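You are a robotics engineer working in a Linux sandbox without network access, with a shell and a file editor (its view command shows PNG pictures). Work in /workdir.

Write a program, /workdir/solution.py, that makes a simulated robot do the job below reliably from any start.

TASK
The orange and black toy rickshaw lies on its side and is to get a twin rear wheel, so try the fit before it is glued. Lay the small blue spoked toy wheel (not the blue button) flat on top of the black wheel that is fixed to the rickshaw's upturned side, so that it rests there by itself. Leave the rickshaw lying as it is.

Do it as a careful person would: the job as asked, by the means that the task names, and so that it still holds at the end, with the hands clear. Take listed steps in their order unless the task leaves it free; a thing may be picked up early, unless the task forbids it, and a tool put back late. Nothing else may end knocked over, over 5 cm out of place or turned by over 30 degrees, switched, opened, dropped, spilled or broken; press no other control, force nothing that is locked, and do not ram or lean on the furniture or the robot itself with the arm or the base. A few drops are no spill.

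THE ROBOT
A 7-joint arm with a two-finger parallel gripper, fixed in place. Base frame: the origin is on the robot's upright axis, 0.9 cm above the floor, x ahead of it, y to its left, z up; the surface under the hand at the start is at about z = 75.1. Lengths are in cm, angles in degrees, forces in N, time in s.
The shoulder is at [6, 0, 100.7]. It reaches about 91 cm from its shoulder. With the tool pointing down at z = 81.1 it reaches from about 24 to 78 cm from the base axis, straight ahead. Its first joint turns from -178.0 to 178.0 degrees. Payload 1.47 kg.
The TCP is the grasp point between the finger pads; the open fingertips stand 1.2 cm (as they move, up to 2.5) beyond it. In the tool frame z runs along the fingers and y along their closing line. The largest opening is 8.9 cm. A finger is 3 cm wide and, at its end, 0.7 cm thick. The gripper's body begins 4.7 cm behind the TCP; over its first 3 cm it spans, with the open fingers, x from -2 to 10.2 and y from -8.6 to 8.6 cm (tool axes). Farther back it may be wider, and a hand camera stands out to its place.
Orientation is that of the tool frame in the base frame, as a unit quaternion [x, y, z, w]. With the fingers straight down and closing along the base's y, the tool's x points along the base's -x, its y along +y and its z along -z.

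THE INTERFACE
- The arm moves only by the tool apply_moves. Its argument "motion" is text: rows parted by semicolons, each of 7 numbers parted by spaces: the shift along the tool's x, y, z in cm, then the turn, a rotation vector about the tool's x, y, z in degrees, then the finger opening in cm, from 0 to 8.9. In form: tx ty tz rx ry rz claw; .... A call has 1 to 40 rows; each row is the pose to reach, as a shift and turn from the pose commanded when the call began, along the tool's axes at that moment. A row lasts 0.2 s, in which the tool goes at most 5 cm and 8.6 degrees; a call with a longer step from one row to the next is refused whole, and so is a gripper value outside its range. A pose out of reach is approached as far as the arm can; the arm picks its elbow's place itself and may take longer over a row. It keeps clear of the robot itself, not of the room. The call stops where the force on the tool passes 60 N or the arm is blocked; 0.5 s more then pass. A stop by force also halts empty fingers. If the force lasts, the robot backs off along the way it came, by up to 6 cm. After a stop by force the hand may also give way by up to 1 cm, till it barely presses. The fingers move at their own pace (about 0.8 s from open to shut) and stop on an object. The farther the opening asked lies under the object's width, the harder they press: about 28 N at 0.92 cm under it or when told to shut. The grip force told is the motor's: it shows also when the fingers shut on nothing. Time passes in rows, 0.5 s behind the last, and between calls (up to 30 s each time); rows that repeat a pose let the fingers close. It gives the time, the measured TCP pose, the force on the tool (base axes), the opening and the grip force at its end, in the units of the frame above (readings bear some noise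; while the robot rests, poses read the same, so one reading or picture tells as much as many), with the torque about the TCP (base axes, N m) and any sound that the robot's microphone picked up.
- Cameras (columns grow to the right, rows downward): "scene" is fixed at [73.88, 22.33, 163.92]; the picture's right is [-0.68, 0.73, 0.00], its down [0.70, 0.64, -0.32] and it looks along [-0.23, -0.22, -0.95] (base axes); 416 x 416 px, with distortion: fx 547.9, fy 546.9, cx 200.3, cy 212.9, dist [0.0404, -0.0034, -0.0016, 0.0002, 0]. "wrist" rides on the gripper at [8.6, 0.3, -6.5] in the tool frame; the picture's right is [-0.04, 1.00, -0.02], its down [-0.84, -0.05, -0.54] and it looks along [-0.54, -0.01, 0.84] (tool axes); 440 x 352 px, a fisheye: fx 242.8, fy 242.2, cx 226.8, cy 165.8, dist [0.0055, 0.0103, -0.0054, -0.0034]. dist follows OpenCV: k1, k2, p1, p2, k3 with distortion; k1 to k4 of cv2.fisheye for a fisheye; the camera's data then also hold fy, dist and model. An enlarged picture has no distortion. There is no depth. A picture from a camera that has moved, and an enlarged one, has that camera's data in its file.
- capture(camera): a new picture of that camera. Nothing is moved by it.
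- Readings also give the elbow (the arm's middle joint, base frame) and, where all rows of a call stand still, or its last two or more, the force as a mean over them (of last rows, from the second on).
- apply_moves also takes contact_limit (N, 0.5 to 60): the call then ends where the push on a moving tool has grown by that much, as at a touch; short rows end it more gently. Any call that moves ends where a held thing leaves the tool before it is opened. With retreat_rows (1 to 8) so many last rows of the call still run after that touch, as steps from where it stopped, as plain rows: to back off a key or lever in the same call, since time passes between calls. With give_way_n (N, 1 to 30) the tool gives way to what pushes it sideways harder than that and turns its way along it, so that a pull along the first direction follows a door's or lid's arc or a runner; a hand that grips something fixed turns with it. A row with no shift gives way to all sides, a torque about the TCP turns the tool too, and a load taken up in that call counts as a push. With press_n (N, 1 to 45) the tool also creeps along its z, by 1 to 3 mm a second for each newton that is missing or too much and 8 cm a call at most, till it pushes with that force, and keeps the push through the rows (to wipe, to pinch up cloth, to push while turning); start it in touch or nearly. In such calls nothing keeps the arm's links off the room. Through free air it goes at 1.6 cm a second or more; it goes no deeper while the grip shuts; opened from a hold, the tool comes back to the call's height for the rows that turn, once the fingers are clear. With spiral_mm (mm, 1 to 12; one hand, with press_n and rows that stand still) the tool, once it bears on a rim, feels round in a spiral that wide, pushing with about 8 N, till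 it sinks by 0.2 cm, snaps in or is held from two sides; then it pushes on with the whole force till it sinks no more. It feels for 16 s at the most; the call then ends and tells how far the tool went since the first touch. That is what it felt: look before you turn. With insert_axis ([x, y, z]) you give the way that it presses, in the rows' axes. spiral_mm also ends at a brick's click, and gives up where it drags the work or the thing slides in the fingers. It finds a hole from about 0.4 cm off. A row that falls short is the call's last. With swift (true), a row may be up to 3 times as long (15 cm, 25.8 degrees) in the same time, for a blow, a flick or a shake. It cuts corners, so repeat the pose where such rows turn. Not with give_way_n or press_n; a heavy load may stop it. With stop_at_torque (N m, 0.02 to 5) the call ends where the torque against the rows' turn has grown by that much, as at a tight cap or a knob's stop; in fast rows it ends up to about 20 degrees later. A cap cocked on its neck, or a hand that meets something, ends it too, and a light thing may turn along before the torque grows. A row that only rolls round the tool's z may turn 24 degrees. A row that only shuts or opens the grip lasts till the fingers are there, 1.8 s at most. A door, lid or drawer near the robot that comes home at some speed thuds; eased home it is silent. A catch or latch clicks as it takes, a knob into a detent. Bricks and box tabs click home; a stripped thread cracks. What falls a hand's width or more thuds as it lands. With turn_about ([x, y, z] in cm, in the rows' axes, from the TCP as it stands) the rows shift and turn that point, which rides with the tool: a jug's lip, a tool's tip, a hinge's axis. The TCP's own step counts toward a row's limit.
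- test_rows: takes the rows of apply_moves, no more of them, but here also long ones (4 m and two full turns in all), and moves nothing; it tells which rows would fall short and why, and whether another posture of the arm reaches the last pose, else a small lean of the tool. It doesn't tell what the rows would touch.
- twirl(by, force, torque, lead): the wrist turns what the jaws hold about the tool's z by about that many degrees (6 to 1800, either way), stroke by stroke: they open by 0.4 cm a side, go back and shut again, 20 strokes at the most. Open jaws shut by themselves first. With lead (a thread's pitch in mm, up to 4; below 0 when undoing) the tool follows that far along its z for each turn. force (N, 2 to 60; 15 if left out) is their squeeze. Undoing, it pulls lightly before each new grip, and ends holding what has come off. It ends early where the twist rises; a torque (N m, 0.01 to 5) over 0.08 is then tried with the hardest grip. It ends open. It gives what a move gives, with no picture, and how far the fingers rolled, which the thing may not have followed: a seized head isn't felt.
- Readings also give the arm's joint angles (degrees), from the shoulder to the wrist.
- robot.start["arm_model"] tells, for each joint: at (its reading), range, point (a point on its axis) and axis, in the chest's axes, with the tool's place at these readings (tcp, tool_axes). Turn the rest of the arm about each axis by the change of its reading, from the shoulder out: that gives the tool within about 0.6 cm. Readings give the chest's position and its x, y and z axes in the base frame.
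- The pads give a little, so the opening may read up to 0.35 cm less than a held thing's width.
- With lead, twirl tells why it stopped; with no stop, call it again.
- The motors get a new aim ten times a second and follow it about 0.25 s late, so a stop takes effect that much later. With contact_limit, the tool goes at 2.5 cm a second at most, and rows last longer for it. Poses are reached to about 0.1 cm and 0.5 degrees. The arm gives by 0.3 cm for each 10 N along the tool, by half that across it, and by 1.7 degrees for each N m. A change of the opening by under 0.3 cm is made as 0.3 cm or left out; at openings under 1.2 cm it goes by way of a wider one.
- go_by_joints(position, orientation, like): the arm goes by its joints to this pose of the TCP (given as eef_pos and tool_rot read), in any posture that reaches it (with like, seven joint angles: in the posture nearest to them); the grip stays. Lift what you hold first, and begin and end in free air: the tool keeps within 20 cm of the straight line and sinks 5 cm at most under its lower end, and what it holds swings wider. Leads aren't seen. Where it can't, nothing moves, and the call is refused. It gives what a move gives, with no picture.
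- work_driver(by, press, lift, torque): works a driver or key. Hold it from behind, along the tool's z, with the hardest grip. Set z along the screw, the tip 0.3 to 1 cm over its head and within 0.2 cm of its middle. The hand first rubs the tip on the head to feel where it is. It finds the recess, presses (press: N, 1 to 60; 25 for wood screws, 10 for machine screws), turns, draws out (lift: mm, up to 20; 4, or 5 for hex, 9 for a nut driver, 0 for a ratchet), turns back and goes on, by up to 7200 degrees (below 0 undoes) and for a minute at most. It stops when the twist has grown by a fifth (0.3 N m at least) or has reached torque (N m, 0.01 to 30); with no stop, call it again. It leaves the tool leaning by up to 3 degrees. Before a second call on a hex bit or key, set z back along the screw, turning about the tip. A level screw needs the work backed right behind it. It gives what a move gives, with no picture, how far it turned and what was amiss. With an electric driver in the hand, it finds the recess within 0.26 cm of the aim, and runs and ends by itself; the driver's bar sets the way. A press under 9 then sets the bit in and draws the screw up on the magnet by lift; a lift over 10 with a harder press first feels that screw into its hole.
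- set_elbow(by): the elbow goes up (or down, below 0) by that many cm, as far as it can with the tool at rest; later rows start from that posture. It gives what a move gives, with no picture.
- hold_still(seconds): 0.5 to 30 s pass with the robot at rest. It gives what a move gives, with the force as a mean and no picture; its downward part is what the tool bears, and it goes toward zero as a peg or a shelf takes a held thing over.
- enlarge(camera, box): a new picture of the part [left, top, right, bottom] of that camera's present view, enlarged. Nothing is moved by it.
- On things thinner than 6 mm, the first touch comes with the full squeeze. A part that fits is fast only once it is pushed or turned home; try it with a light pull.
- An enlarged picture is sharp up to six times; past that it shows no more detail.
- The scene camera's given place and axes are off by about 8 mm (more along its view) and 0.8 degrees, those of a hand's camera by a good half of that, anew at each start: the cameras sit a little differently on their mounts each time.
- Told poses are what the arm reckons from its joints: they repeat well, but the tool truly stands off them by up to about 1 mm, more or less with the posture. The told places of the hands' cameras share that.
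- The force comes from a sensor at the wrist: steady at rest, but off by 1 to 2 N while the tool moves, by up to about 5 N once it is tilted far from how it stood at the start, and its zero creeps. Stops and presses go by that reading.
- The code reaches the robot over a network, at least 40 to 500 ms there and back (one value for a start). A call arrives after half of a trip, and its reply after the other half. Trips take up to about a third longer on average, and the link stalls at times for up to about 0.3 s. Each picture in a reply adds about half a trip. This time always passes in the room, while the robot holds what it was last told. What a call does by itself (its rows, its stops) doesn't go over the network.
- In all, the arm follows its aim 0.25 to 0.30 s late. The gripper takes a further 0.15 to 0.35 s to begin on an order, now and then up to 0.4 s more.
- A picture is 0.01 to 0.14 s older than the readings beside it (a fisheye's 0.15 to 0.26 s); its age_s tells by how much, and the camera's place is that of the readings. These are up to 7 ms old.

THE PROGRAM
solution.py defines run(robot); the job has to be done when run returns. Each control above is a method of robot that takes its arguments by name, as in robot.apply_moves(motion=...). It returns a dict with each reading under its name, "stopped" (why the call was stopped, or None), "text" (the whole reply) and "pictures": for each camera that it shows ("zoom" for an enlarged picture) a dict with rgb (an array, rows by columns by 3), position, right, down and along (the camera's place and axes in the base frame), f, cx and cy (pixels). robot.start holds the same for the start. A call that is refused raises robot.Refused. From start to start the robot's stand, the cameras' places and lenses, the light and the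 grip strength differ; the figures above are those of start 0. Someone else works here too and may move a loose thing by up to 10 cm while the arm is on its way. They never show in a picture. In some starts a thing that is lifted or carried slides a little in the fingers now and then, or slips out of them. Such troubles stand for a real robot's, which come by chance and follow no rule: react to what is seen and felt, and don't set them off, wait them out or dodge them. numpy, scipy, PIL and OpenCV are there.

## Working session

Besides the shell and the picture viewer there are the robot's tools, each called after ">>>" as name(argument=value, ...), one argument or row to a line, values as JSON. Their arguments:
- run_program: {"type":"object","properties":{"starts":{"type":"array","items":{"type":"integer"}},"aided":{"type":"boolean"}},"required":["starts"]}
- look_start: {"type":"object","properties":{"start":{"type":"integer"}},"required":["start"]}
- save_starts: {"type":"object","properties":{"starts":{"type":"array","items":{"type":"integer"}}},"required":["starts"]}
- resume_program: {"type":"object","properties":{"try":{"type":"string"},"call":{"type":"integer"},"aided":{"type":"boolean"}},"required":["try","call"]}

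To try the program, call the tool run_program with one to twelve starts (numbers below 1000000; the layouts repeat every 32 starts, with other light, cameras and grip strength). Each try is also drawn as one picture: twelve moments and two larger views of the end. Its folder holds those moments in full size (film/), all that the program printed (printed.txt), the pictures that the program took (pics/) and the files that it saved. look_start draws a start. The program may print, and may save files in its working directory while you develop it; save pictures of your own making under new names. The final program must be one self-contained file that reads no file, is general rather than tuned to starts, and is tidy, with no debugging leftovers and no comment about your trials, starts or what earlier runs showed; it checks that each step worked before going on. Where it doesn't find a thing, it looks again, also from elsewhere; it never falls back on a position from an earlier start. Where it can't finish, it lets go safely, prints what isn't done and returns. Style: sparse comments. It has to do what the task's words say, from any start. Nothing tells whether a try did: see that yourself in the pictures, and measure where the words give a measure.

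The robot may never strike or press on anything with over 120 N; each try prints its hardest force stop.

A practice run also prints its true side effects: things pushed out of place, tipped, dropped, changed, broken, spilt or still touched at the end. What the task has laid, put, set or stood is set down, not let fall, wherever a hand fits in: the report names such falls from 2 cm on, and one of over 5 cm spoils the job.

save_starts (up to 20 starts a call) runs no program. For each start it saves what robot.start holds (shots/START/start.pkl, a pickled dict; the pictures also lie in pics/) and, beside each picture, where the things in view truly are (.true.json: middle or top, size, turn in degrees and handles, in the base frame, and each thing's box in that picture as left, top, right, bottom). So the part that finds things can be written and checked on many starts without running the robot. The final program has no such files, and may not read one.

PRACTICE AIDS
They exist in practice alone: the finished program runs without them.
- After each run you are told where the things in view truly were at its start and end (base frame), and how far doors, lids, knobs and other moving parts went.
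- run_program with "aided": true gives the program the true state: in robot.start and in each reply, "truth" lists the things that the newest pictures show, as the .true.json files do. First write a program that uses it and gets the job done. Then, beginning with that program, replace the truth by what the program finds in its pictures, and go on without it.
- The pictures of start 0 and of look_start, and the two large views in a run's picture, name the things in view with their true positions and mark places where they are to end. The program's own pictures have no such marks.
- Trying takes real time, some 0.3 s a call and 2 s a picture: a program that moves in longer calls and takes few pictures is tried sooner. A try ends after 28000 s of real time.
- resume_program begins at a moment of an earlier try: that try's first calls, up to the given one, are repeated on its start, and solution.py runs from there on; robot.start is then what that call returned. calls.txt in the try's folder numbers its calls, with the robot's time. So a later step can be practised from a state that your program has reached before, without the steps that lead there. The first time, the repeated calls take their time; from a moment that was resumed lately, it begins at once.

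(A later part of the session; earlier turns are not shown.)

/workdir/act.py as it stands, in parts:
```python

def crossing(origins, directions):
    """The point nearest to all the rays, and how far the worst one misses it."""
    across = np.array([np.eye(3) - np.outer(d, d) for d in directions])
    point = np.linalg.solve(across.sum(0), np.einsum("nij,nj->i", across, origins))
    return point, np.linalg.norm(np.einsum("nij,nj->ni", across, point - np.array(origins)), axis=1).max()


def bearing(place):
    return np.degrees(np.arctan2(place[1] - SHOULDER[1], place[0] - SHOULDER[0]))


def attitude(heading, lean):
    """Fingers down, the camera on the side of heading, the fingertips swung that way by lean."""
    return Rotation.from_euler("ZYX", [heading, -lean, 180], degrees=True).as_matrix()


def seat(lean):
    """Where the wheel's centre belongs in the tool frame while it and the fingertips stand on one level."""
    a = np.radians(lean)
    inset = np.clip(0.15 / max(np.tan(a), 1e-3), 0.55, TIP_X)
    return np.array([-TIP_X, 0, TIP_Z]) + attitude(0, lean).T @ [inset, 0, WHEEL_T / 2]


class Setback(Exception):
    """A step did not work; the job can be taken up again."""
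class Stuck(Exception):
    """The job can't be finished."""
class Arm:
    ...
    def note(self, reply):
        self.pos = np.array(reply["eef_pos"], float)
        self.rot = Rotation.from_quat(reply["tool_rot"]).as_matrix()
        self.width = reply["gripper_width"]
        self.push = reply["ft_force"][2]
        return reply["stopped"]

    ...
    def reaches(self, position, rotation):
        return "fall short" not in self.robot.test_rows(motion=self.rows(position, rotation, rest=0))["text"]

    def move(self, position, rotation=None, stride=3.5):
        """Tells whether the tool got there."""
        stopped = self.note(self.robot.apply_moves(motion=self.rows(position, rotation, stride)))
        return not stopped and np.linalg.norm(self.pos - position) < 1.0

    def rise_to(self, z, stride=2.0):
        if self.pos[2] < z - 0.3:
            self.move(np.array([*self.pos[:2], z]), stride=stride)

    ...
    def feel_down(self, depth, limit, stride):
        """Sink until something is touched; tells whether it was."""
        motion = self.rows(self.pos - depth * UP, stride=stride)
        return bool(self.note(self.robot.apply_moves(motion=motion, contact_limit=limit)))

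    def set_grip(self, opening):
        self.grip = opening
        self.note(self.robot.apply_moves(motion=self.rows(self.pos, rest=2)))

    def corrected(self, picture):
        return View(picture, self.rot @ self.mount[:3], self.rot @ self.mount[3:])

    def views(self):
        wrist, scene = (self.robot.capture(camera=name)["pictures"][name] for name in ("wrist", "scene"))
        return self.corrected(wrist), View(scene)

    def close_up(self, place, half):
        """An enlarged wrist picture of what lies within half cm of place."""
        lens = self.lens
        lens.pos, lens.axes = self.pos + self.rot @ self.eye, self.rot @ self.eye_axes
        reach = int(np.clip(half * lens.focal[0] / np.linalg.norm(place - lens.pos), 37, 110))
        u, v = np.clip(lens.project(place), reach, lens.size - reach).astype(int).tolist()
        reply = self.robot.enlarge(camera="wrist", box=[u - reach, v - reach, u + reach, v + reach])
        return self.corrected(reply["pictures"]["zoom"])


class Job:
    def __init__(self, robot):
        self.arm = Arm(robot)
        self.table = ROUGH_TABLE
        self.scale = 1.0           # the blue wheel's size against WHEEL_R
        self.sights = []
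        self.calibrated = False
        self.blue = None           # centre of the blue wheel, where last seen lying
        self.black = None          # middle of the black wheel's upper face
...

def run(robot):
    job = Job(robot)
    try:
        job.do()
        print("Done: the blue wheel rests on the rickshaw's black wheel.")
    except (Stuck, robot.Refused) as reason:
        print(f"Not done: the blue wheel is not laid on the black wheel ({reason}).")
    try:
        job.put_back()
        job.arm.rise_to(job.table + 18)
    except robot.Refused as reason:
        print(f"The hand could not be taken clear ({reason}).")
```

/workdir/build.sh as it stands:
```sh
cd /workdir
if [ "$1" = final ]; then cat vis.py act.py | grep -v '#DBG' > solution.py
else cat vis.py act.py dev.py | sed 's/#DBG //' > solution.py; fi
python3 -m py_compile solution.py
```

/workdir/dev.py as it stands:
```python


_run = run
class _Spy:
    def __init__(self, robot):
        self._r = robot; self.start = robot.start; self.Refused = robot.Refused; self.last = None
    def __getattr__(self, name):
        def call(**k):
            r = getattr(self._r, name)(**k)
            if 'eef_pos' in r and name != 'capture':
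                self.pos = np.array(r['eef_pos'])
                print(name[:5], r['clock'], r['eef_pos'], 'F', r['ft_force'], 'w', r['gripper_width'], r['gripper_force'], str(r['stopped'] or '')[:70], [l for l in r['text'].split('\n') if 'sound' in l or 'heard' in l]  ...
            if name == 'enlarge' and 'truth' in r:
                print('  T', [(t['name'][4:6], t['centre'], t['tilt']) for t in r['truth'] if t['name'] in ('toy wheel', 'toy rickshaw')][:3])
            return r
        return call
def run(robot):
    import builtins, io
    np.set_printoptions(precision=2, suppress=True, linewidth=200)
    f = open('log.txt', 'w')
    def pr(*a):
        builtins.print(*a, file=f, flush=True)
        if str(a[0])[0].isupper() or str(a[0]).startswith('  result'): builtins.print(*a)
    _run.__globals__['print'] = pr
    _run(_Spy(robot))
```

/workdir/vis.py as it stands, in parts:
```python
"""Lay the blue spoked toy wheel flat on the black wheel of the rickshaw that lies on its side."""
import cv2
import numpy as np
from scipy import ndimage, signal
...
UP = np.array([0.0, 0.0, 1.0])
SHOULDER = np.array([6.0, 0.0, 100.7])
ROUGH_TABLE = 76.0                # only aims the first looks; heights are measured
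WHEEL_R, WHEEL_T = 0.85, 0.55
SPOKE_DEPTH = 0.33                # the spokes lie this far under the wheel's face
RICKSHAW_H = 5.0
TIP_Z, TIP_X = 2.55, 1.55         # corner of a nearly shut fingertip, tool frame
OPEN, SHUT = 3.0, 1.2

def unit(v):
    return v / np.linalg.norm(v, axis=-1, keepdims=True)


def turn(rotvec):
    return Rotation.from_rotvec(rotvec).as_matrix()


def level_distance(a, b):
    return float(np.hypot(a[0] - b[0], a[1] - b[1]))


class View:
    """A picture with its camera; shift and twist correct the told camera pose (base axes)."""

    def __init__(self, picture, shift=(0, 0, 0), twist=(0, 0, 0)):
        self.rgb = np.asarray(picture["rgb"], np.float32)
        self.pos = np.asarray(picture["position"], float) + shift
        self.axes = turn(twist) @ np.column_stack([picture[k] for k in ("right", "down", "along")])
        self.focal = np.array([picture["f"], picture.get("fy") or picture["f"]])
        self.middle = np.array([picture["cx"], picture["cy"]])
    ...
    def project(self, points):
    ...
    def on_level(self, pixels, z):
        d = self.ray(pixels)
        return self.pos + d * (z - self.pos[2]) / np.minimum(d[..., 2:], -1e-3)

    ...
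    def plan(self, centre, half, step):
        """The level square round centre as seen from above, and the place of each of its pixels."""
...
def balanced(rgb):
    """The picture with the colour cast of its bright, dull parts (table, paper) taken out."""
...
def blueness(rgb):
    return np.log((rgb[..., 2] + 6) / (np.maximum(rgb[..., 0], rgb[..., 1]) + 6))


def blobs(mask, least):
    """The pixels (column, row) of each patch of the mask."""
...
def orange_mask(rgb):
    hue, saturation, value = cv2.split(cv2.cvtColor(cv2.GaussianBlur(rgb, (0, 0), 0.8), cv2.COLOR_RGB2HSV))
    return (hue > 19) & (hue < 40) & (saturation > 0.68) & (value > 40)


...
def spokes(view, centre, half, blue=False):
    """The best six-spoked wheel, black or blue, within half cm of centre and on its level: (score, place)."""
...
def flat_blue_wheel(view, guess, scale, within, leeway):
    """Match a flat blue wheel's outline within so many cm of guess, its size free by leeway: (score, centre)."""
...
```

```bash
cd /workdir; python3 - <<'E'
s=open('vis.py').read()
s+='''

def upright_blue_wheel(view, guess):
    """Centre and axle direction of a blue wheel that stands on its rim, seen from above, or None."""
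    step = 0.04
    image, places = view.plan(guess, 3.5, step)
    for pixels in blobs(ndimage.binary_closing(blueness(balanced(image)) > 0.25, iterations=4), 200):
        middle, sides, angle = cv2.minAreaRect(pixels.astype(np.float32))
        if 1.3 < step * max(sides) < 2.2 and step * min(sides) < 1.3:
            angle = np.radians(angle + 90 * (sides[0] > sides[1]))
            return places[int(middle[1]), int(middle[0])], np.array([np.cos(angle), np.sin(angle), 0])
    return None


def clutter_round(view, centre):
    """Places round the wheel, seen from above, where something dark or coloured lies."""
    image, places = view.plan(centre, 4.5, 0.1)
    image = balanced(image)
    value = image.max(2)
    odd = (value < 0.45 * np.percentile(value, 85)) | (image.min(2) < 0.5 * value)
    odd &= np.linalg.norm(places - centre, axis=-1) > 1.3 * WHEEL_R
    return places[ndimage.binary_opening(odd, np.ones((3, 3)))]
'''
open('vis.py','w').write(s)
s=open('act.py').read()
s=s.replace("np.clip(0.15 / max(np.tan(a), 1e-3), 0.55, TIP_X)","np.clip(0.08 / max(np.tan(a), 1e-3), 0.42, 1.2)")
a=s.index('class Job:')
s=s[:a]+'''    def told(self, view, point):
        """The sight line to a point as the uncorrected camera gives it."""
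        return self.rot, view.pos - self.rot @ self.mount[:3], turn(-self.rot @ self.mount[3:]) @ (point - view.pos)

    def crossing(self, sights):
        """The point nearest to all the sight lines, and how far the worst one misses it."""
        origins = np.array([pos + rot @ self.mount[:3] for rot, pos, _ in sights])
        lines = [turn(rot @ self.mount[3:]) @ unit(line) for rot, _, line in sights]
        across = np.array([np.eye(3) - np.outer(line, line) for line in lines])
        point = np.linalg.lstsq(across.sum(0), np.einsum("nij,nj->i", across, origins), rcond=None)[0]
        return point, np.linalg.norm(np.einsum("nij,nj->ni", across, point - origins), axis=1).max()


class Job:
    def __init__(self, robot):
        self.arm = Arm(robot)
        self.table = ROUGH_TABLE
        self.calibrated = False
        self.scale = 1.0           # the blue wheel's size against WHEEL_R
        self.blue = None           # centre of the blue wheel, where last seen lying
        self.black = None          # middle of the black wheel's upper face
        self.held = None           # centre of the gripped wheel, tool frame
        self.gripped = None        # the same as it was when the fingers shut
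        self.blue_sights, self.black_sights = [], []
        self.clutter = np.zeros((0, 3))
        self.blocked = []          # headings at which the fingers did not get down
        self.lean = 0.0
        wrist, scene = (View(robot.start["pictures"][name]) for name in ("wrist", "scene"))
        hints = self.hints(orange_bodies, (wrist, scene), 0.3) or self.hints(blue_spots, (wrist, scene), 0.3)
        self.ahead = bearing(hints[0] if hints else scene.on_level(scene.middle, self.table))

    # Finding things

    def hints(self, finder, views, least):
        found = sorted((hint for view in views for hint in finder(view, self.table)), key=lambda hint: -hint[0])
        return [place for score, place in found if score > least and 15 < level_distance(place, SHOULDER) < 93]

    def survey(self, swing=0):
        heading = self.ahead + swing
        self.arm.grip = 8.9
        self.arm.rise_to(self.table + 14)
        position = SHOULDER + 50 * attitude(heading, 0)[:, 0]
        self.arm.swing(at_height(position, self.table + 26), attitude(heading, 48))

    def search(self, finder, inspect, name):
        """Inspect the likeliest places, as seen from here and then from other standpoints."""
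        tried = []
        standpoints = [lambda: None, *(partial(self.survey, swing) for swing in (0, 35, -35))]
        if self.black is not None:
            standpoints.insert(2, partial(self.look_down_on, self.black, 26))
        for least in (0.3, 0.04):
            for go in standpoints:
                go()
                for _ in range(3):
                    fresh = [place for place in self.hints(finder, self.arm.views(), least)
                             if sum(level_distance(place, old) < 2.5 for old in tried) < 2]
                    if not fresh:
                        break
                    tried.append(fresh[0])
                    if inspect(fresh[0]):
                        return
        raise Stuck(f"{name} was not found")

    def look_down_on(self, place, height, side=0.0):
        """Bring the wrist camera that high over a place."""
        arm = self.arm
        lean = np.interp(level_distance(place, SHOULDER), [25, 45, 75, 90], [12, 20, 28, 45])
        rotation = attitude(bearing(place), lean)
        position = place + height * UP + side * rotation[:, 1] - rotation @ arm.eye
        arm.rise_to(min(position[2], self.table + 10))
        arm.move(position, rotation)

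    def inspect_rickshaw(self, place):
        arm = self.arm
        place = at_height(place, self.table + RICKSHAW_H - SPOKE_DEPTH)
        self.look_down_on(place, 22)
        view = arm.close_up(place, 7.5)
        rows, columns = np.nonzero(ndimage.binary_opening(orange_mask(balanced(view.rgb)), iterations=3))
        if len(rows) < 500:
            return False
        score, guess = spokes(view, view.on_level([np.median(columns), np.median(rows)], place[2]), 7.5)
        #DBG print('  rickshaw spokes %.2f' % score, guess)
        if score < 0.5:
            return False
        sights = []
        for side in (-4.5, 4.5):
            self.look_down_on(guess, 19, side)
            view = arm.close_up(guess, 2.5)
            score, point = spokes(view, guess, 1.6)
            #DBG print('  spokes %.2f' % score, point)
            if score < 0.5:
                return False
            sights.append(arm.told(view, point))
        point, miss = arm.crossing(sights)
        #DBG print('  black', point + SPOKE_DEPTH * UP, 'miss %.3f' % miss)
        if miss > 0.15 or abs(point[2] - place[2]) > 2.4:
            return False
        self.black, self.black_sights, self.ahead = point + SPOKE_DEPTH * UP, sights, bearing(point)
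        return True

    def inspect_blue(self, place):
        for _ in range(3):
            self.look_down_on(place, 21)
            view = self.arm.close_up(place, 4.5)
            score, centre = flat_blue_wheel(view, place, self.scale, 3.6, 0.3)
            spoked, _ = spokes(view, centre + 0.1 * UP, 0.3, blue=True)
            #DBG print('  inspect blue %.2f spokes %.2f' % (score, spoked), centre)
            if score > 0.55 and spoked > 0.45:
                if self.calibrated and centre[2] < self.table + 1.6:
                    centre = view.on_level(view.project(centre), self.table + WHEEL_T / 2)
                self.blue, self.clutter = centre, clutter_round(view, centre)
                return True
            upright = upright_blue_wheel(view, at_height(place, self.table + WHEEL_R))
            if upright is None or not self.calibrated:
                return False
            place = self.topple(*upright)
        return False

    def find_black(self):
        self.search(orange_bodies, self.inspect_rickshaw, "the rickshaw's black wheel")

    def find_blue(self):
        if self.blue is None or not self.inspect_blue(self.blue):
            self.search(blue_spots, self.inspect_blue, "the blue spoked wheel")

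    def sight_blue(self, within=1.2):
        """Look again at the lying blue wheel and update its place on its level."""
        view = self.arm.close_up(self.blue, within + 1.1)
        score, centre = flat_blue_wheel(view, self.blue, self.scale, within, 0.02)
        #DBG print('  blue %.2f' % score, centre)
        if score < 0.42:
            self.blue = None
            raise Setback("the blue wheel is no longer where it was seen")
        self.blue = view.on_level(view.project(centre), self.blue[2])
        self.blue_sights.append(self.arm.told(view, centre))
        return view

    # Learning where the wrist camera truly sits

    def fit_mount(self, height=None):
        """Fit the camera's mounting and the blue wheel's place to its sightings, and to its felt height if known."""
        def error(x):
            parts = [x[:3] / 0.4, x[3:6] / 0.008, [(x[6] - 1) / 0.06, 0 if height is None else (x[9] - height) / 0.03]]
            for rot, pos, line in self.blue_sights:
                line = x[6] * turn(rot @ x[3:6]) @ line
                miss = pos + rot @ x[:3] + line - x[7:]
                parts.append((miss - 0.88 * (miss @ unit(line)) * unit(line)) / 0.04)
            return np.concatenate(parts)

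        fit = least_squares(error, [0, 0, 0, 0, 0, 0, 1, *self.blue], loss="soft_l1", f_scale=1.5)
        #DBG print('  mount', fit.x[:3], np.degrees(fit.x[3:6]), 'scale %.3f' % fit.x[6], fit.x[7:], 'worst %.2f' % np.abs(fit.fun).max())
        if np.abs(fit.fun).max() > 6:
            raise Setback("the views of the blue wheel disagree")
        self.arm.mount, self.scale, self.blue = fit.x[:6], fit.x[6], fit.x[7:]
        self.table = self.blue[2] - WHEEL_T / 2
        self.black = self.arm.crossing(self.black_sights)[0] + SPOKE_DEPTH * UP

    def calibrate(self):
        self.blue_sights = []
        for swing, lean, back in ((0, 20, 7), (65, self.lean, 0), (-65, self.lean, 0), (0, self.lean, -1)):
            heading = bearing(self.blue) + swing
            self.arm.move(self.blue + 8.5 * UP - back * attitude(heading, 0)[:, 0], attitude(heading, lean))
            self.sight_blue(1.6)
        self.fit_mount()

    # Taking the wheel

    def least_lean(self, place, swing=0.0, least=0.0):
        """The least lean at which the fingertips reach a place with some room to spare, or None."""
        beyond = place + 1.0 * attitude(bearing(place), 0)[:, 0] + 3 * UP
        for lean in np.arange(max(least, 2 * (level_distance(place, SHOULDER) - 71)), 46, 2.0):
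            rotation = attitude(bearing(place) + swing, lean)
            if self.arm.reaches(beyond - rotation @ seat(lean), rotation):
                return lean
        return None

    def topple(self, centre, axle):
        """Tip a wheel that stands on its rim over onto its face; gives where it should lie then."""
        arm = self.arm
        axle = axle if axle @ (centre - self.black) > 0 else -axle
        square = (np.degrees(np.arctan2(axle[1], axle[0])) - bearing(centre)) % 180 - 90
        for swing in (square, square / 2, 0):
            lean = self.least_lean(centre, swing)
            if lean is not None:
                break
        else:
            raise Stuck("the blue wheel has rolled out of reach")
        rotation = attitude(bearing(centre) + swing, lean)
        tips = np.array([(x, y, TIP_Z) for x in (-TIP_X, TIP_X) for y in (-0.75, 0.75)]) @ rotation.T
        run_up = ((tips - tips.mean(0)) @ axle).max() + 0.9
        start = at_height(centre - tips.mean(0) - run_up * axle, self.table + 0.7 - tips[:, 2].min())
        arm.grip = 0.0
        arm.move(start + 6 * UP, rotation)
        if not arm.feel_down(6, 2.0, 0.3):
            arm.move(arm.pos + 1.3 * axle, stride=0.2)
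        arm.rise_to(self.table + 10)
        return at_height(centre + 1.2 * axle, self.table + WHEEL_T / 2)

    def choose_grasp(self):
        """The hand's attitude that leaves the fingers most room; it leans as the black wheel's distance needs."""
        def crowding(swing):
            x, y, _ = ((self.clutter - self.blue) @ attitude(bearing(self.blue) + swing, 0)).T
            covered = np.sum((x > -1.3) & (x < 3.1) & (np.abs(y) < 3.0))
            return covered / 100 + abs(swing) / 90 + 50 * self.blocked.count(swing)

        for swing in sorted(range(-90, 91, 30), key=crowding):
            lean = self.least_lean(self.blue, swing, self.lean)
            if lean is not None:
                self.lean = lean
                return swing
        raise Stuck("the blue wheel is out of reach")

    def pick(self):
        arm = self.arm
        swing = self.choose_grasp()
        rotation, spot = attitude(bearing(self.blue) + swing, self.lean), seat(self.lean)
        raised = self.blue[2] > self.table + 1.6
        if raised:
            self.cross_blue()
        arm.grip = OPEN
        arm.move(at_height(self.blue, max(self.table + 6.5, self.blue[2] + 2)) - rotation @ spot, rotation)
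        self.sight_blue()
        for _ in range(3):
            target = self.blue - arm.rot @ spot
            arm.move(at_height(target, arm.pos[2] if len(self.clutter) else target[2] + 1.3), stride=1.5)
            touched = arm.feel_down(arm.pos[2] - target[2] + (-0.15 if raised else 1.0), 2.0, 0.12)
            self.sight_blue()
            off = self.blue - arm.pos - arm.rot @ spot
            #DBG print('  touch', touched, 'off', off)
            if not (touched or raised) or abs(off[2]) > (0.3 if self.calibrated else 1.0):
                self.blocked.append(swing)
                raise Setback("the fingers did not come down beside the wheel")
            if not self.calibrated:
                self.fit_mount(self.blue[2] - off[2])
                self.calibrated = True
            off = arm.rot.T @ (self.blue - arm.pos) - spot
            #DBG print('  seat off', off)
            if abs(off[0]) < 0.14 and abs(off[1]) < 0.3:
                break
            arm.move(arm.pos + 0.8 * UP, stride=0.5)
        arm.set_grip(SHUT)
        if abs(arm.width - 2 * WHEEL_R * self.scale) > 0.35:
            arm.set_grip(OPEN)
            raise Setback("the fingers did not take the wheel")
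        self.held = self.gripped = arm.rot.T @ (self.blue - arm.pos) * [1, 0, 1]
        self.blocked = []
        arm.move(arm.pos + CARRY * UP, stride=0.5)
        self.see_held()

    # Carrying and laying

    def feel_held(self):
        if self.arm.width < 2 * WHEEL_R * self.scale - 0.38:
            self.held = self.blue = None
            self.arm.note(self.arm.robot.hold_still(seconds=2))
            raise Setback("the wheel has left the fingers")

    def see_held(self):
        """Measure how the wheel sits in the fingers; gives its centre in the base frame."""
        arm = self.arm
        self.feel_held()
        first = arm.pos + arm.rot @ self.gripped
        view = arm.close_up(first, 2.0)
        score, centre = flat_blue_wheel(view, first, self.scale, 0.8, 0.0)
        #DBG print('  held %.2f' % score, arm.rot.T @ (centre - arm.pos), 'level', arm.rot.T @ (view.on_level(view.project(centre), first[2]) - first))
        if score < 0.35:
            raise Setback("the wheel does not sit flat in the fingers")
        # One view gives a line; of the points on it, the one nearest to a plain sag is taken.
        options = view.on_level(view.project(centre), first[2] - np.linspace(0, 0.3, 16)[:, None])
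        centre = min(options, key=lambda point: level_distance(point, first))
        self.held = arm.rot.T @ (centre - arm.pos)
        return centre

    def carry(self, place, stride=1.2):
        rotation = attitude(bearing(place), self.lean)
        arrived = self.arm.move(place - rotation @ self.held, rotation, stride)
        self.feel_held()
        if not arrived:
            raise Setback("the hand did not get where it was sent")

    def lift_to(self, z):
        self.arm.rise_to(z - (self.arm.rot @ self.held)[2], 1.0)
        self.feel_held()

    def approach(self):
        """Carry the wheel low up to the rickshaw, raise it and sight the black wheel from right above."""
        arm = self.arm
        eye = attitude(0, self.lean) @ (arm.eye - self.held)
        back = np.clip(eye[0] - (eye[2] + 1.5) * np.tan(np.radians(max(15 - self.lean, 0))), 6, 7)
        station = self.black + 1.5 * UP - back * attitude(bearing(self.black), 0)[:, 0]
        if not len(self.clutter) and level_distance(self.blue, SHOULDER) < level_distance(station, SHOULDER):
            self.carry(at_height(station, self.blue[2] + CARRY))
        self.lift_to(station[2])
        self.carry(station)
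        view = arm.close_up(self.black, 2.3)
        score, point = spokes(view, self.black - SPOKE_DEPTH * UP, 1.2)
        #DBG print('  last spokes %.2f' % score, point + SPOKE_DEPTH * UP, 'before', self.black)
        if score < 0.5:
            self.black = None
            raise Setback("the black wheel is no longer where it was seen")
        self.black = point + SPOKE_DEPTH * UP
        return arm.pos, arm.rot, view

    def lay(self):
        arm = self.arm
        goal = self.black + WHEEL_T / 2 * UP
        self.carry(goal + UP)
        for _ in range(3):
            off = goal - self.see_held()
            for _ in range(4):
                arm.move(arm.pos + off + 0.6 * UP, stride=0.4)
                off = goal - self.see_held()
                if np.hypot(*off[:2]) < 0.09:
                    break
            free = arm.push
            touched = arm.feel_down(0.35 - off[2], 1.0, 0.04)
            off = goal - self.see_held()
            #DBG print('  laid', touched, 'off', off, 'push %.1f' % (arm.push - free))
            if touched and np.hypot(*off[:2]) < 0.2 and abs(off[2]) < 0.35:
                break
            arm.move(arm.pos + 0.7 * UP, stride=0.3)
        else:
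            self.black = None
            raise Setback("the wheel did not come to bear on the black wheel")
        # A pressed rickshaw rocks up against the fingers, which would drag it as they open.
        arm.move(arm.pos + 0.13 * UP)
        #DBG print('  unloaded %.1f' % (arm.push - free)); self.see_held()
        arm.set_grip(OPEN)
        self.held, self.blue = None, goal
        arm.move(arm.pos + 2.5 * UP, stride=0.6)

    def cross_blue(self):
        """Measure the place of a blue wheel that does not lie on the table."""
        for side in (-4.5, 4.5):
            self.look_down_on(self.blue, 19, side)
            self.sight_blue()
        self.blue, _ = self.arm.crossing(self.blue_sights[-2:])

    def check(self, position, rotation, before):
        """The rickshaw must look as it did before laying, with the blue wheel flat over the black one."""
        goal = self.black + WHEEL_T / 2 * UP
        self.arm.move(position + UP, rotation, 1.5)
        self.arm.move(position, stride=1.0)
        alike = likeness(before, self.sight_blue(), self.black)
        self.cross_blue()
        #DBG print('  result', self.blue - goal, 'alike %.2f' % alike)
        if alike < 0.6 or level_distance(self.blue, goal) > 0.35 or abs(self.blue[2] - goal[2]) > 0.35:
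            raise Setback("the blue wheel does not lie squarely on the black one")

    def put_back(self):
        """Set a wheel that is still held down on the table."""
        arm = self.arm
        if self.held is None:
            return
        try:
            if level_distance(arm.pos + arm.rot @ self.held, self.home) > 2:
                self.lift_to(self.table + RICKSHAW_H + 1.5)
                self.carry(at_height(self.home, self.table + RICKSHAW_H + 1.5))
            arm.feel_down((arm.pos + arm.rot @ self.held)[2] - self.table + 0.3, 2.0, 0.2)
        except Setback:
            if self.held is not None:
                raise Stuck("the hand is blocked with the wheel in it")
        arm.set_grip(OPEN)
        self.held = self.blue = None
        arm.move(arm.pos + 3 * UP, stride=1.0)

    def attempt(self):
        if self.black is None:
            self.find_black()
        self.lean = self.least_lean(self.black, least=4.0)
        #DBG print('  lean', self.lean)
        if self.lean is None:
            raise Stuck("the black wheel is out of reach")
        self.find_blue()
        if not self.calibrated:
            self.home = self.blue
            self.calibrate()
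        self.pick()
        last_look = self.approach()
        self.lay()
        self.check(*last_look)

    def do(self):
        self.survey()
        for _ in range(10):
            try:
                return self.attempt()
            except Setback as setback:
                print(f"Trying again: {setback}.")
                self.put_back()
        raise Stuck("too many tries failed")


'''+s[s.index('def run(robot)'):]
s=s.replace('''        return self.corrected(reply["pictures"]["zoom"])


    def told''','''        return self.corrected(reply["pictures"]["zoom"])

    def told''')
a=s.index('def crossing(origins');b=s.index('def bearing')
s=s[:a]+s[b:]
s=s.replace("        self.blue_sights, self.black_sights = [], []\n","        self.home = None           # where the blue wheel first lay\n        self.blue_sights, self.black_sights = [], []\n")
open('act.py','w').write(s)
s=open('vis.py').read()
s=s.replace('import cv2\n','from functools import partial\n\nimport cv2\n',1).replace("OPEN, SHUT = 3.0, 1.2","OPEN, SHUT = 2.7, 0.7\nCARRY = 1.2                       # height at which the wheel crosses the free table")
s=s.replace('''class View:''','''def at_height(place, z):
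    return np.array([place[0], place[1], z])


class View:''')
s+='''

def likeness(before, after, centre):
    """Correlation of two pictures round the wheel, the wheel itself left out."""
    tones = []
    for view in (before, after):
        image, places = view.plan(centre, 2.0, 0.1)
        tone = cv2.GaussianBlur(np.log(image.mean(2) + 10), (0, 0), 1.0)
        tones.append(tone[np.linalg.norm(places - centre, axis=-1) > 1.4 * WHEEL_R])
    return np.corrcoef(tones)[0, 1]
'''
open('vis.py','w').write(s)
E
sh build.sh
cat > summ.py <<'E'
import sys,glob,re,numpy as np
for d in sorted(glob.glob(f'/workdir/runs/{sys.argv[1]}_*'),key=lambda d:int(re.findall(r'\d+',d)[-1])):
    try:L=open(d+'/log.txt').read().split('\n')
    except Exception: print(d,'no log');continue
    g=lambda k:[l[len(k):].strip() for l in L if l.startswith(k)]
    mn=lambda k:min([float(x.split()[0]) for x in g(k)] or [9])
    T=[eval(x) for x in g('  T')]
    tr=''
    if T and len(T[-1])>1:
        k0=[t for t in T[0] if t[2] in(1,2,3)]
        tr='true %s tilt %s Kmoved %s'%(np.round(np.array(T[-1][0][1])-T[-1][1][1],1),T[-1][0][2],np.round(np.array(T[-1][1][1])-k0[0][1],1)[:2] if k0 else '')
    sq=lambda l:re.sub(r' +',' ',l[-1]) if l else ''
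    print(d.split('_')[-1],'lean %.0f'%float((g('  lean') or [0])[-1]),'sc %.2f %.2f %.2f b %.2f h %.2f'%(mn('  rickshaw spokes'),mn('  spokes'),mn('  last spokes'),mn('  blue'),mn('  held')),'n',len(g('  touch')),len(g('  laid')),sq(g('  laid')),sq(g('  unloaded')),tr)
E
```

```text
(no output)
```

>>> run_program(
  starts=[0,1,3,7],
  aided=true,
)

```text
start 0: the program ran to its end; ended at 78 s after 62 calls; force stops 0; side effects: none; picture: runs/011_start0/film.png
truly, at the start (base frame, cm): toy wheel middle [51.8, 8.9, 75.4], turned -84.0 degrees; toy wheel middle [82.0, 10.0, 79.9], turned -74.0 degrees; sponge middle [52.6, 41.5, 76.8]; wooden plaque middle [65.6, 43.1, 75.7], turned -101.0 degrees
truly, at the end (base frame, cm): toy wheel middle [82.1, 10.1, 80.4], turned -90.0 degrees; toy wheel middle [82.0, 10.0, 79.9], turned -73.0 degrees; toy rickshaw middle [85.0, 12.7, 77.6], turned 4.0 degrees; toy wheel middle [76.3, 2.4, 75.4], turned -59.0 degrees; newspaper middle [80.9, 10.5, 75.2], its own corners [[67.5, 26.5, 77.4], [67.9, -7.4, 75.8], [95.3, -6.4, 75.1], [93.9, 28.5, 75.6]], 100% lying open; orange paint jar middle [79.9, -9.0, 77.0], turned -119.0 degrees; red paint jar middle [76.6, -9.9, 77.0], turned -112.0 degrees; yellow paint jar cap middle [83.7, -8.1, 75.8], turned -84.0 degrees; green paint jar middle [82.3, -11.1, 77.0], turned -146.0 degrees; blue paint jar middle [79.3, -12.2, 77.0], turned -154.0 degrees; orange paint jar cap middle [86.5, -9.5, 75.8], turned -84.0 degrees; yellow paint jar middle [76.2, -13.1, 77.0], turned -144.0 degrees; blue paint jar cap middle [89.7, -10.3, 75.8], turned -84.0 degrees; green paint jar cap middle [87.3, -12.5, 75.8], turned -84.0 degrees; red paint jar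 cap middle [84.5, -14.7, 75.8], turned -84.0 degrees; glue gun stand middle [77.1, -18.9, 78.1], turned to 0.0 degrees (shut 0.0, open 80.0)
truly, parts that move: glue gun trigger slides from 0 (shut) to 14 (open) mm: -0 at the start, -0 to -0 on the way, -0 at the end; glue gun stand turns from 0 (shut) to 80 (open) degrees: 0 at the start, 0 to 0 on the way, 0 at the end
  result [0.04 0.15 0.08] alike 1.00
Done: the blue wheel rests on the rickshaw's black wheel.

start 1: the program ran to its end; ended at 68 s after 56 calls; force stops 0; side effects: none; picture: runs/011_start1/film.png
truly, at the start (base frame, cm): toy wheel middle [51.6, 10.4, 77.2], turned -83.0 degrees; toy wheel middle [81.8, 11.7, 81.7], turned -73.0 degrees; rear axle middle [67.2, -37.7, 78.1], turned to 0.0 degrees (shut 0.0, open 360.0); glue gun middle [70.5, -16.1, 79.1], turned 14.0 degrees; toy truck middle [68.3, -41.1, 79.4], turned -71.0 degrees; glue gun trigger middle [69.2, -17.9, 79.0], slid to -0.0 (shut 0.0, open 1.4); glue gun cord middle [66.6, -44.0, 77.6]; glue gun stand middle [77.0, -17.2, 79.9], turned to 0.0 degrees (shut 0.0, open 80.0); yellow paint jar middle [76.1, -11.5, 78.8], turned -143.0 degrees; clay saucer middle [79.4, -19.0, 77.6], turned -83.0 degrees; clay pot middle [72.4, -54.6, 80.4], turned -83.0 degrees; red paint jar middle [76.5, -8.3, 78.8], turned -111.0 degrees; blue paint jar middle [79.3, -10.5, 78.8], turned -153.0 degrees; ceramic tile middle [82.1, -38.8, 77.3], turned -88.0 degrees
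truly, at the end (base frame, cm): toy wheel middle [81.9, 11.6, 82.2], turned -88.0 degrees; toy wheel middle [81.8, 11.6, 81.7], turned -73.0 degrees; toy wheel middle [76.1, 4.1, 77.2], turned -58.0 degrees; toy wheel middle [77.4, 2.5, 77.2], turned -33.0 degrees; toy wheel middle [75.1, 2.3, 77.2], turned -83.0 degrees; toy rickshaw middle [84.8, 14.4, 79.4], turned 4.0 degrees; newspaper middle [80.6, 12.2, 77.0], its own corners [[67.1, 28.1, 79.2], [67.8, -5.9, 77.5], [95.2, -4.6, 76.9], [93.6, 30.2, 77.3]], 100% lying open; orange paint jar middle [79.8, -7.4, 78.8], turned -118.0 degrees; red paint jar middle [76.5, -8.3, 78.8], turned -111.0 degrees; yellow paint jar cap middle [83.6, -6.4, 77.5], turned -83.0 degrees; green paint jar middle [82.2, -9.5, 78.8], turned -145.0 degrees; blue paint jar middle [79.3, -10.5, 78.8], turned -153.0 degrees; orange paint jar cap middle [86.4, -7.8, 77.5], turned -83.0 degrees; yellow paint jar middle [76.1, -11.5, 78.8], turned -143.0 degrees; blue paint jar cap middle [89.6, -8.6, 77.5], turned -83.0 degrees; green paint jar cap middle [87.2, -10.8, 77.5], turned -83.0 degrees
truly, parts that move: rear axle turns from 0 (shut) to 360 (open) degrees: 0 at the start, 0 to 0 on the way, 0 at the end; glue gun trigger slides from 0 (shut) to 14 (open) mm: -0 at the start, -0 to -0 on the way, -0 at the end; glue gun stand turns from 0 (shut) to 80 (open) degrees: 0 at the start, 0 to 0 on the way, 0 at the end
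  result [ 0.06  0.06 -0.26] alike 1.00
Done: the blue wheel rests on the rickshaw's black wheel.

start 3: the program ran to its end; ended at 74 s after 54 calls; force stops 0; side effects: none; picture: runs/011_start3/film.png
truly, at the start (base frame, cm): toy wheel middle [46.7, 10.6, 75.7], turned -87.0 degrees; toy wheel middle [76.9, 9.6, 80.2], turned -77.0 degrees; toy wheel middle [69.5, 0.8, 75.7], turned -87.0 degrees; toy wheel middle [70.6, 2.5, 75.7], turned -62.0 degrees; toy wheel middle [71.8, 0.8, 75.7], turned -38.0 degrees; newspaper middle [75.8, 10.2, 75.5], its own corners [[63.5, 27.1, 77.7], [61.6, -6.8, 76.0], [89.0, -7.6, 75.4], [90.0, 27.3, 75.8]], 100% lying open; red paint jar middle [70.1, -9.9, 77.3], turned -115.0 degrees; toy rickshaw middle [80.1, 12.1, 77.9], turned 0.0 degrees; yellow paint jar middle [69.5, -13.0, 77.3], turned -147.0 degrees; orange paint jar middle [73.5, -9.2, 77.3], turned -122.0 degrees; glue gun trigger middle [62.1, -19.0, 77.5], slid to -0.0 (shut 0.0, open 1.4); blue paint jar middle [72.7, -12.3, 77.3], turned -157.0 degrees; glue gun middle [63.6, -17.3, 77.6], turned 10.0 degrees; green paint jar middle [75.7, -11.5, 77.3], turned -149.0 degrees; yellow paint jar cap middle [77.4, -8.5, 76.1], turned -87.0 degrees; glue gun stand middle [70.0, -18.9, 78.4], turned to 0.0 degrees (shut 0.0, open 80.0)
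truly, at the end (base frame, cm): toy wheel middle [77.3, 9.6, 80.7], turned -90.0 degrees; toy wheel middle [76.9, 9.6, 80.2], turned -77.0 degrees; toy wheel middle [70.6, 2.5, 75.7], turned -62.0 degrees; toy wheel middle [71.8, 0.8, 75.7], turned -38.0 degrees; toy rickshaw middle [80.1, 12.1, 77.9], turned 0.0 degrees; toy wheel middle [69.5, 0.8, 75.7], turned -87.0 degrees; newspaper middle [75.8, 10.2, 75.5], its own corners [[63.5, 27.1, 77.7], [61.6, -6.8, 76.0], [89.0, -7.6, 75.4], [90.0, 27.3, 75.8]], 100% lying open; orange paint jar middle [73.5, -9.2, 77.3], turned -122.0 degrees; red paint jar middle [70.1, -9.9, 77.3], turned -115.0 degrees; yellow paint jar cap middle [77.4, -8.5, 76.1], turned -87.0 degrees; green paint jar middle [75.7, -11.5, 77.3], turned -149.0 degrees; blue paint jar middle [72.7, -12.3, 77.3], turned -157.0 degrees; orange paint jar cap middle [80.0, -10.1, 76.0], turned -87.0 degrees; yellow paint jar middle [69.5, -13.0, 77.3], turned -147.0 degrees; blue paint jar cap middle [83.2, -11.1, 76.0], turned -87.0 degrees; green paint jar cap middle [80.6, -13.2, 76.0], turned -87.0 degrees
truly, parts that move: glue gun trigger slides from 0 (shut) to 14 (open) mm: -0 at the start, -0 to -0 on the way, -0 at the end; glue gun stand turns from 0 (shut) to 80 (open) degrees: 0 at the start, 0 to 0 on the way, 0 at the end
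  result [ 0.28  0.02 -0.1 ] alike 1.00
Done: the blue wheel rests on the rickshaw's black wheel.

start 7: the program ran to its end; ended at 93 s after 59 calls; force stops 0; side effects: none; picture: runs/011_start7/film.png
truly, at the start (base frame, cm): toy wheel middle [15.6, -43.0, 75.6], turned -174.0 degrees; toy wheel middle [16.5, -73.3, 80.1], turned -164.0 degrees; sponge middle [54.2, -38.1, 76.9]; wooden plaque middle [54.8, -50.7, 75.9], turned 179.0 degrees; mixing cup middle [45.0, -65.4, 77.0], turned -117.0 degrees; toy wheel middle [8.9, -67.5, 75.6], turned -149.0 degrees; toy wheel middle [7.2, -66.5, 75.6], turned -174.0 degrees; newspaper middle [17.0, -72.1, 75.4], its own corners [[33.1, -58.8, 77.6], [-0.9, -59.0, 75.9], [0.0, -86.5, 75.3], [34.9, -85.3, 75.7]], 100% lying open; toy rickshaw middle [19.2, -76.3, 77.8], turned -86.0 degrees
truly, at the end (base frame, cm): toy wheel middle [16.5, -73.2, 80.6], turned 180.0 degrees; toy wheel middle [16.5, -73.3, 80.1], turned -164.0 degrees; toy wheel middle [9.0, -67.5, 75.6], turned -149.0 degrees; toy wheel middle [7.4, -68.8, 75.6], turned -124.0 degrees; toy wheel middle [7.2, -66.5, 75.6], turned -174.0 degrees; toy rickshaw middle [19.2, -76.3, 77.8], turned -86.0 degrees; newspaper middle [17.0, -72.1, 75.4], its own corners [[33.1, -58.8, 77.6], [-0.9, -59.0, 75.9], [0.0, -86.5, 75.3], [34.9, -85.3, 75.7]], 100% lying open; orange paint jar middle [-2.5, -71.0, 77.2], turned 151.0 degrees; red paint jar middle [-3.4, -67.7, 77.2], turned 158.0 degrees; yellow paint jar cap middle [-1.6, -74.9, 76.0], turned -174.0 degrees; green paint jar middle [-4.6, -73.4, 77.2], turned 124.0 degrees; blue paint jar middle [-5.7, -70.5, 77.2], turned 116.0 degrees; yellow paint jar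 middle [-6.6, -67.3, 77.2], turned 126.0 degrees; orange paint jar cap middle [-3.1, -77.6, 75.9], turned -174.0 degrees; blue paint jar cap middle [-3.9, -80.8, 75.9], turned -174.0 degrees; green paint jar cap middle [-6.0, -78.4, 75.9], turned -174.0 degrees
truly, parts that move: glue gun trigger slides from 0 (shut) to 14 (open) mm: -0 at the start, -0 to -0 on the way, -0 at the end; glue gun stand turns from 0 (shut) to 80 (open) degrees: 0 at the start, 0 to 0 on the way, 0 at the end
  result [0.06 0.02 0.07] alike 1.00
Done: the blue wheel rests on the rickshaw's black wheel.
```

```bash
cd /workdir; python3 summ.py 011
```

```text
start0 lean 15 sc 0.91 0.92 0.92 b 0.49 h 0.44 n 1 2 True off [-0.1 0.02 0.11] push 0.2 -0.1 true [0.1 0.1 0.5] tilt 2 Kmoved [0. 0.]
start1 lean 16 sc 0.87 0.90 0.92 b 0.69 h 0.62 n 1 1 True off [-0.05 -0.01 0.01] push 1.1 0.0 true [0.1 0.  0.5] tilt 2 Kmoved [ 0.  -0.1]
start3 lean 4 sc 0.82 0.88 0.88 b 0.55 h 0.57 n 1 1 True off [-0.04 0.04 -0.22] push 0.4 0.4 true [0.4 0.  0.5] tilt 2 Kmoved [0. 0.]
start7 lean 7 sc 0.84 0.92 0.86 b 0.64 h 0.59 n 1 1 True off [ 0.01 -0. 0.07] push 0.5 0.1 true [0.  0.1 0.5] tilt 1 Kmoved [0. 0.]
```

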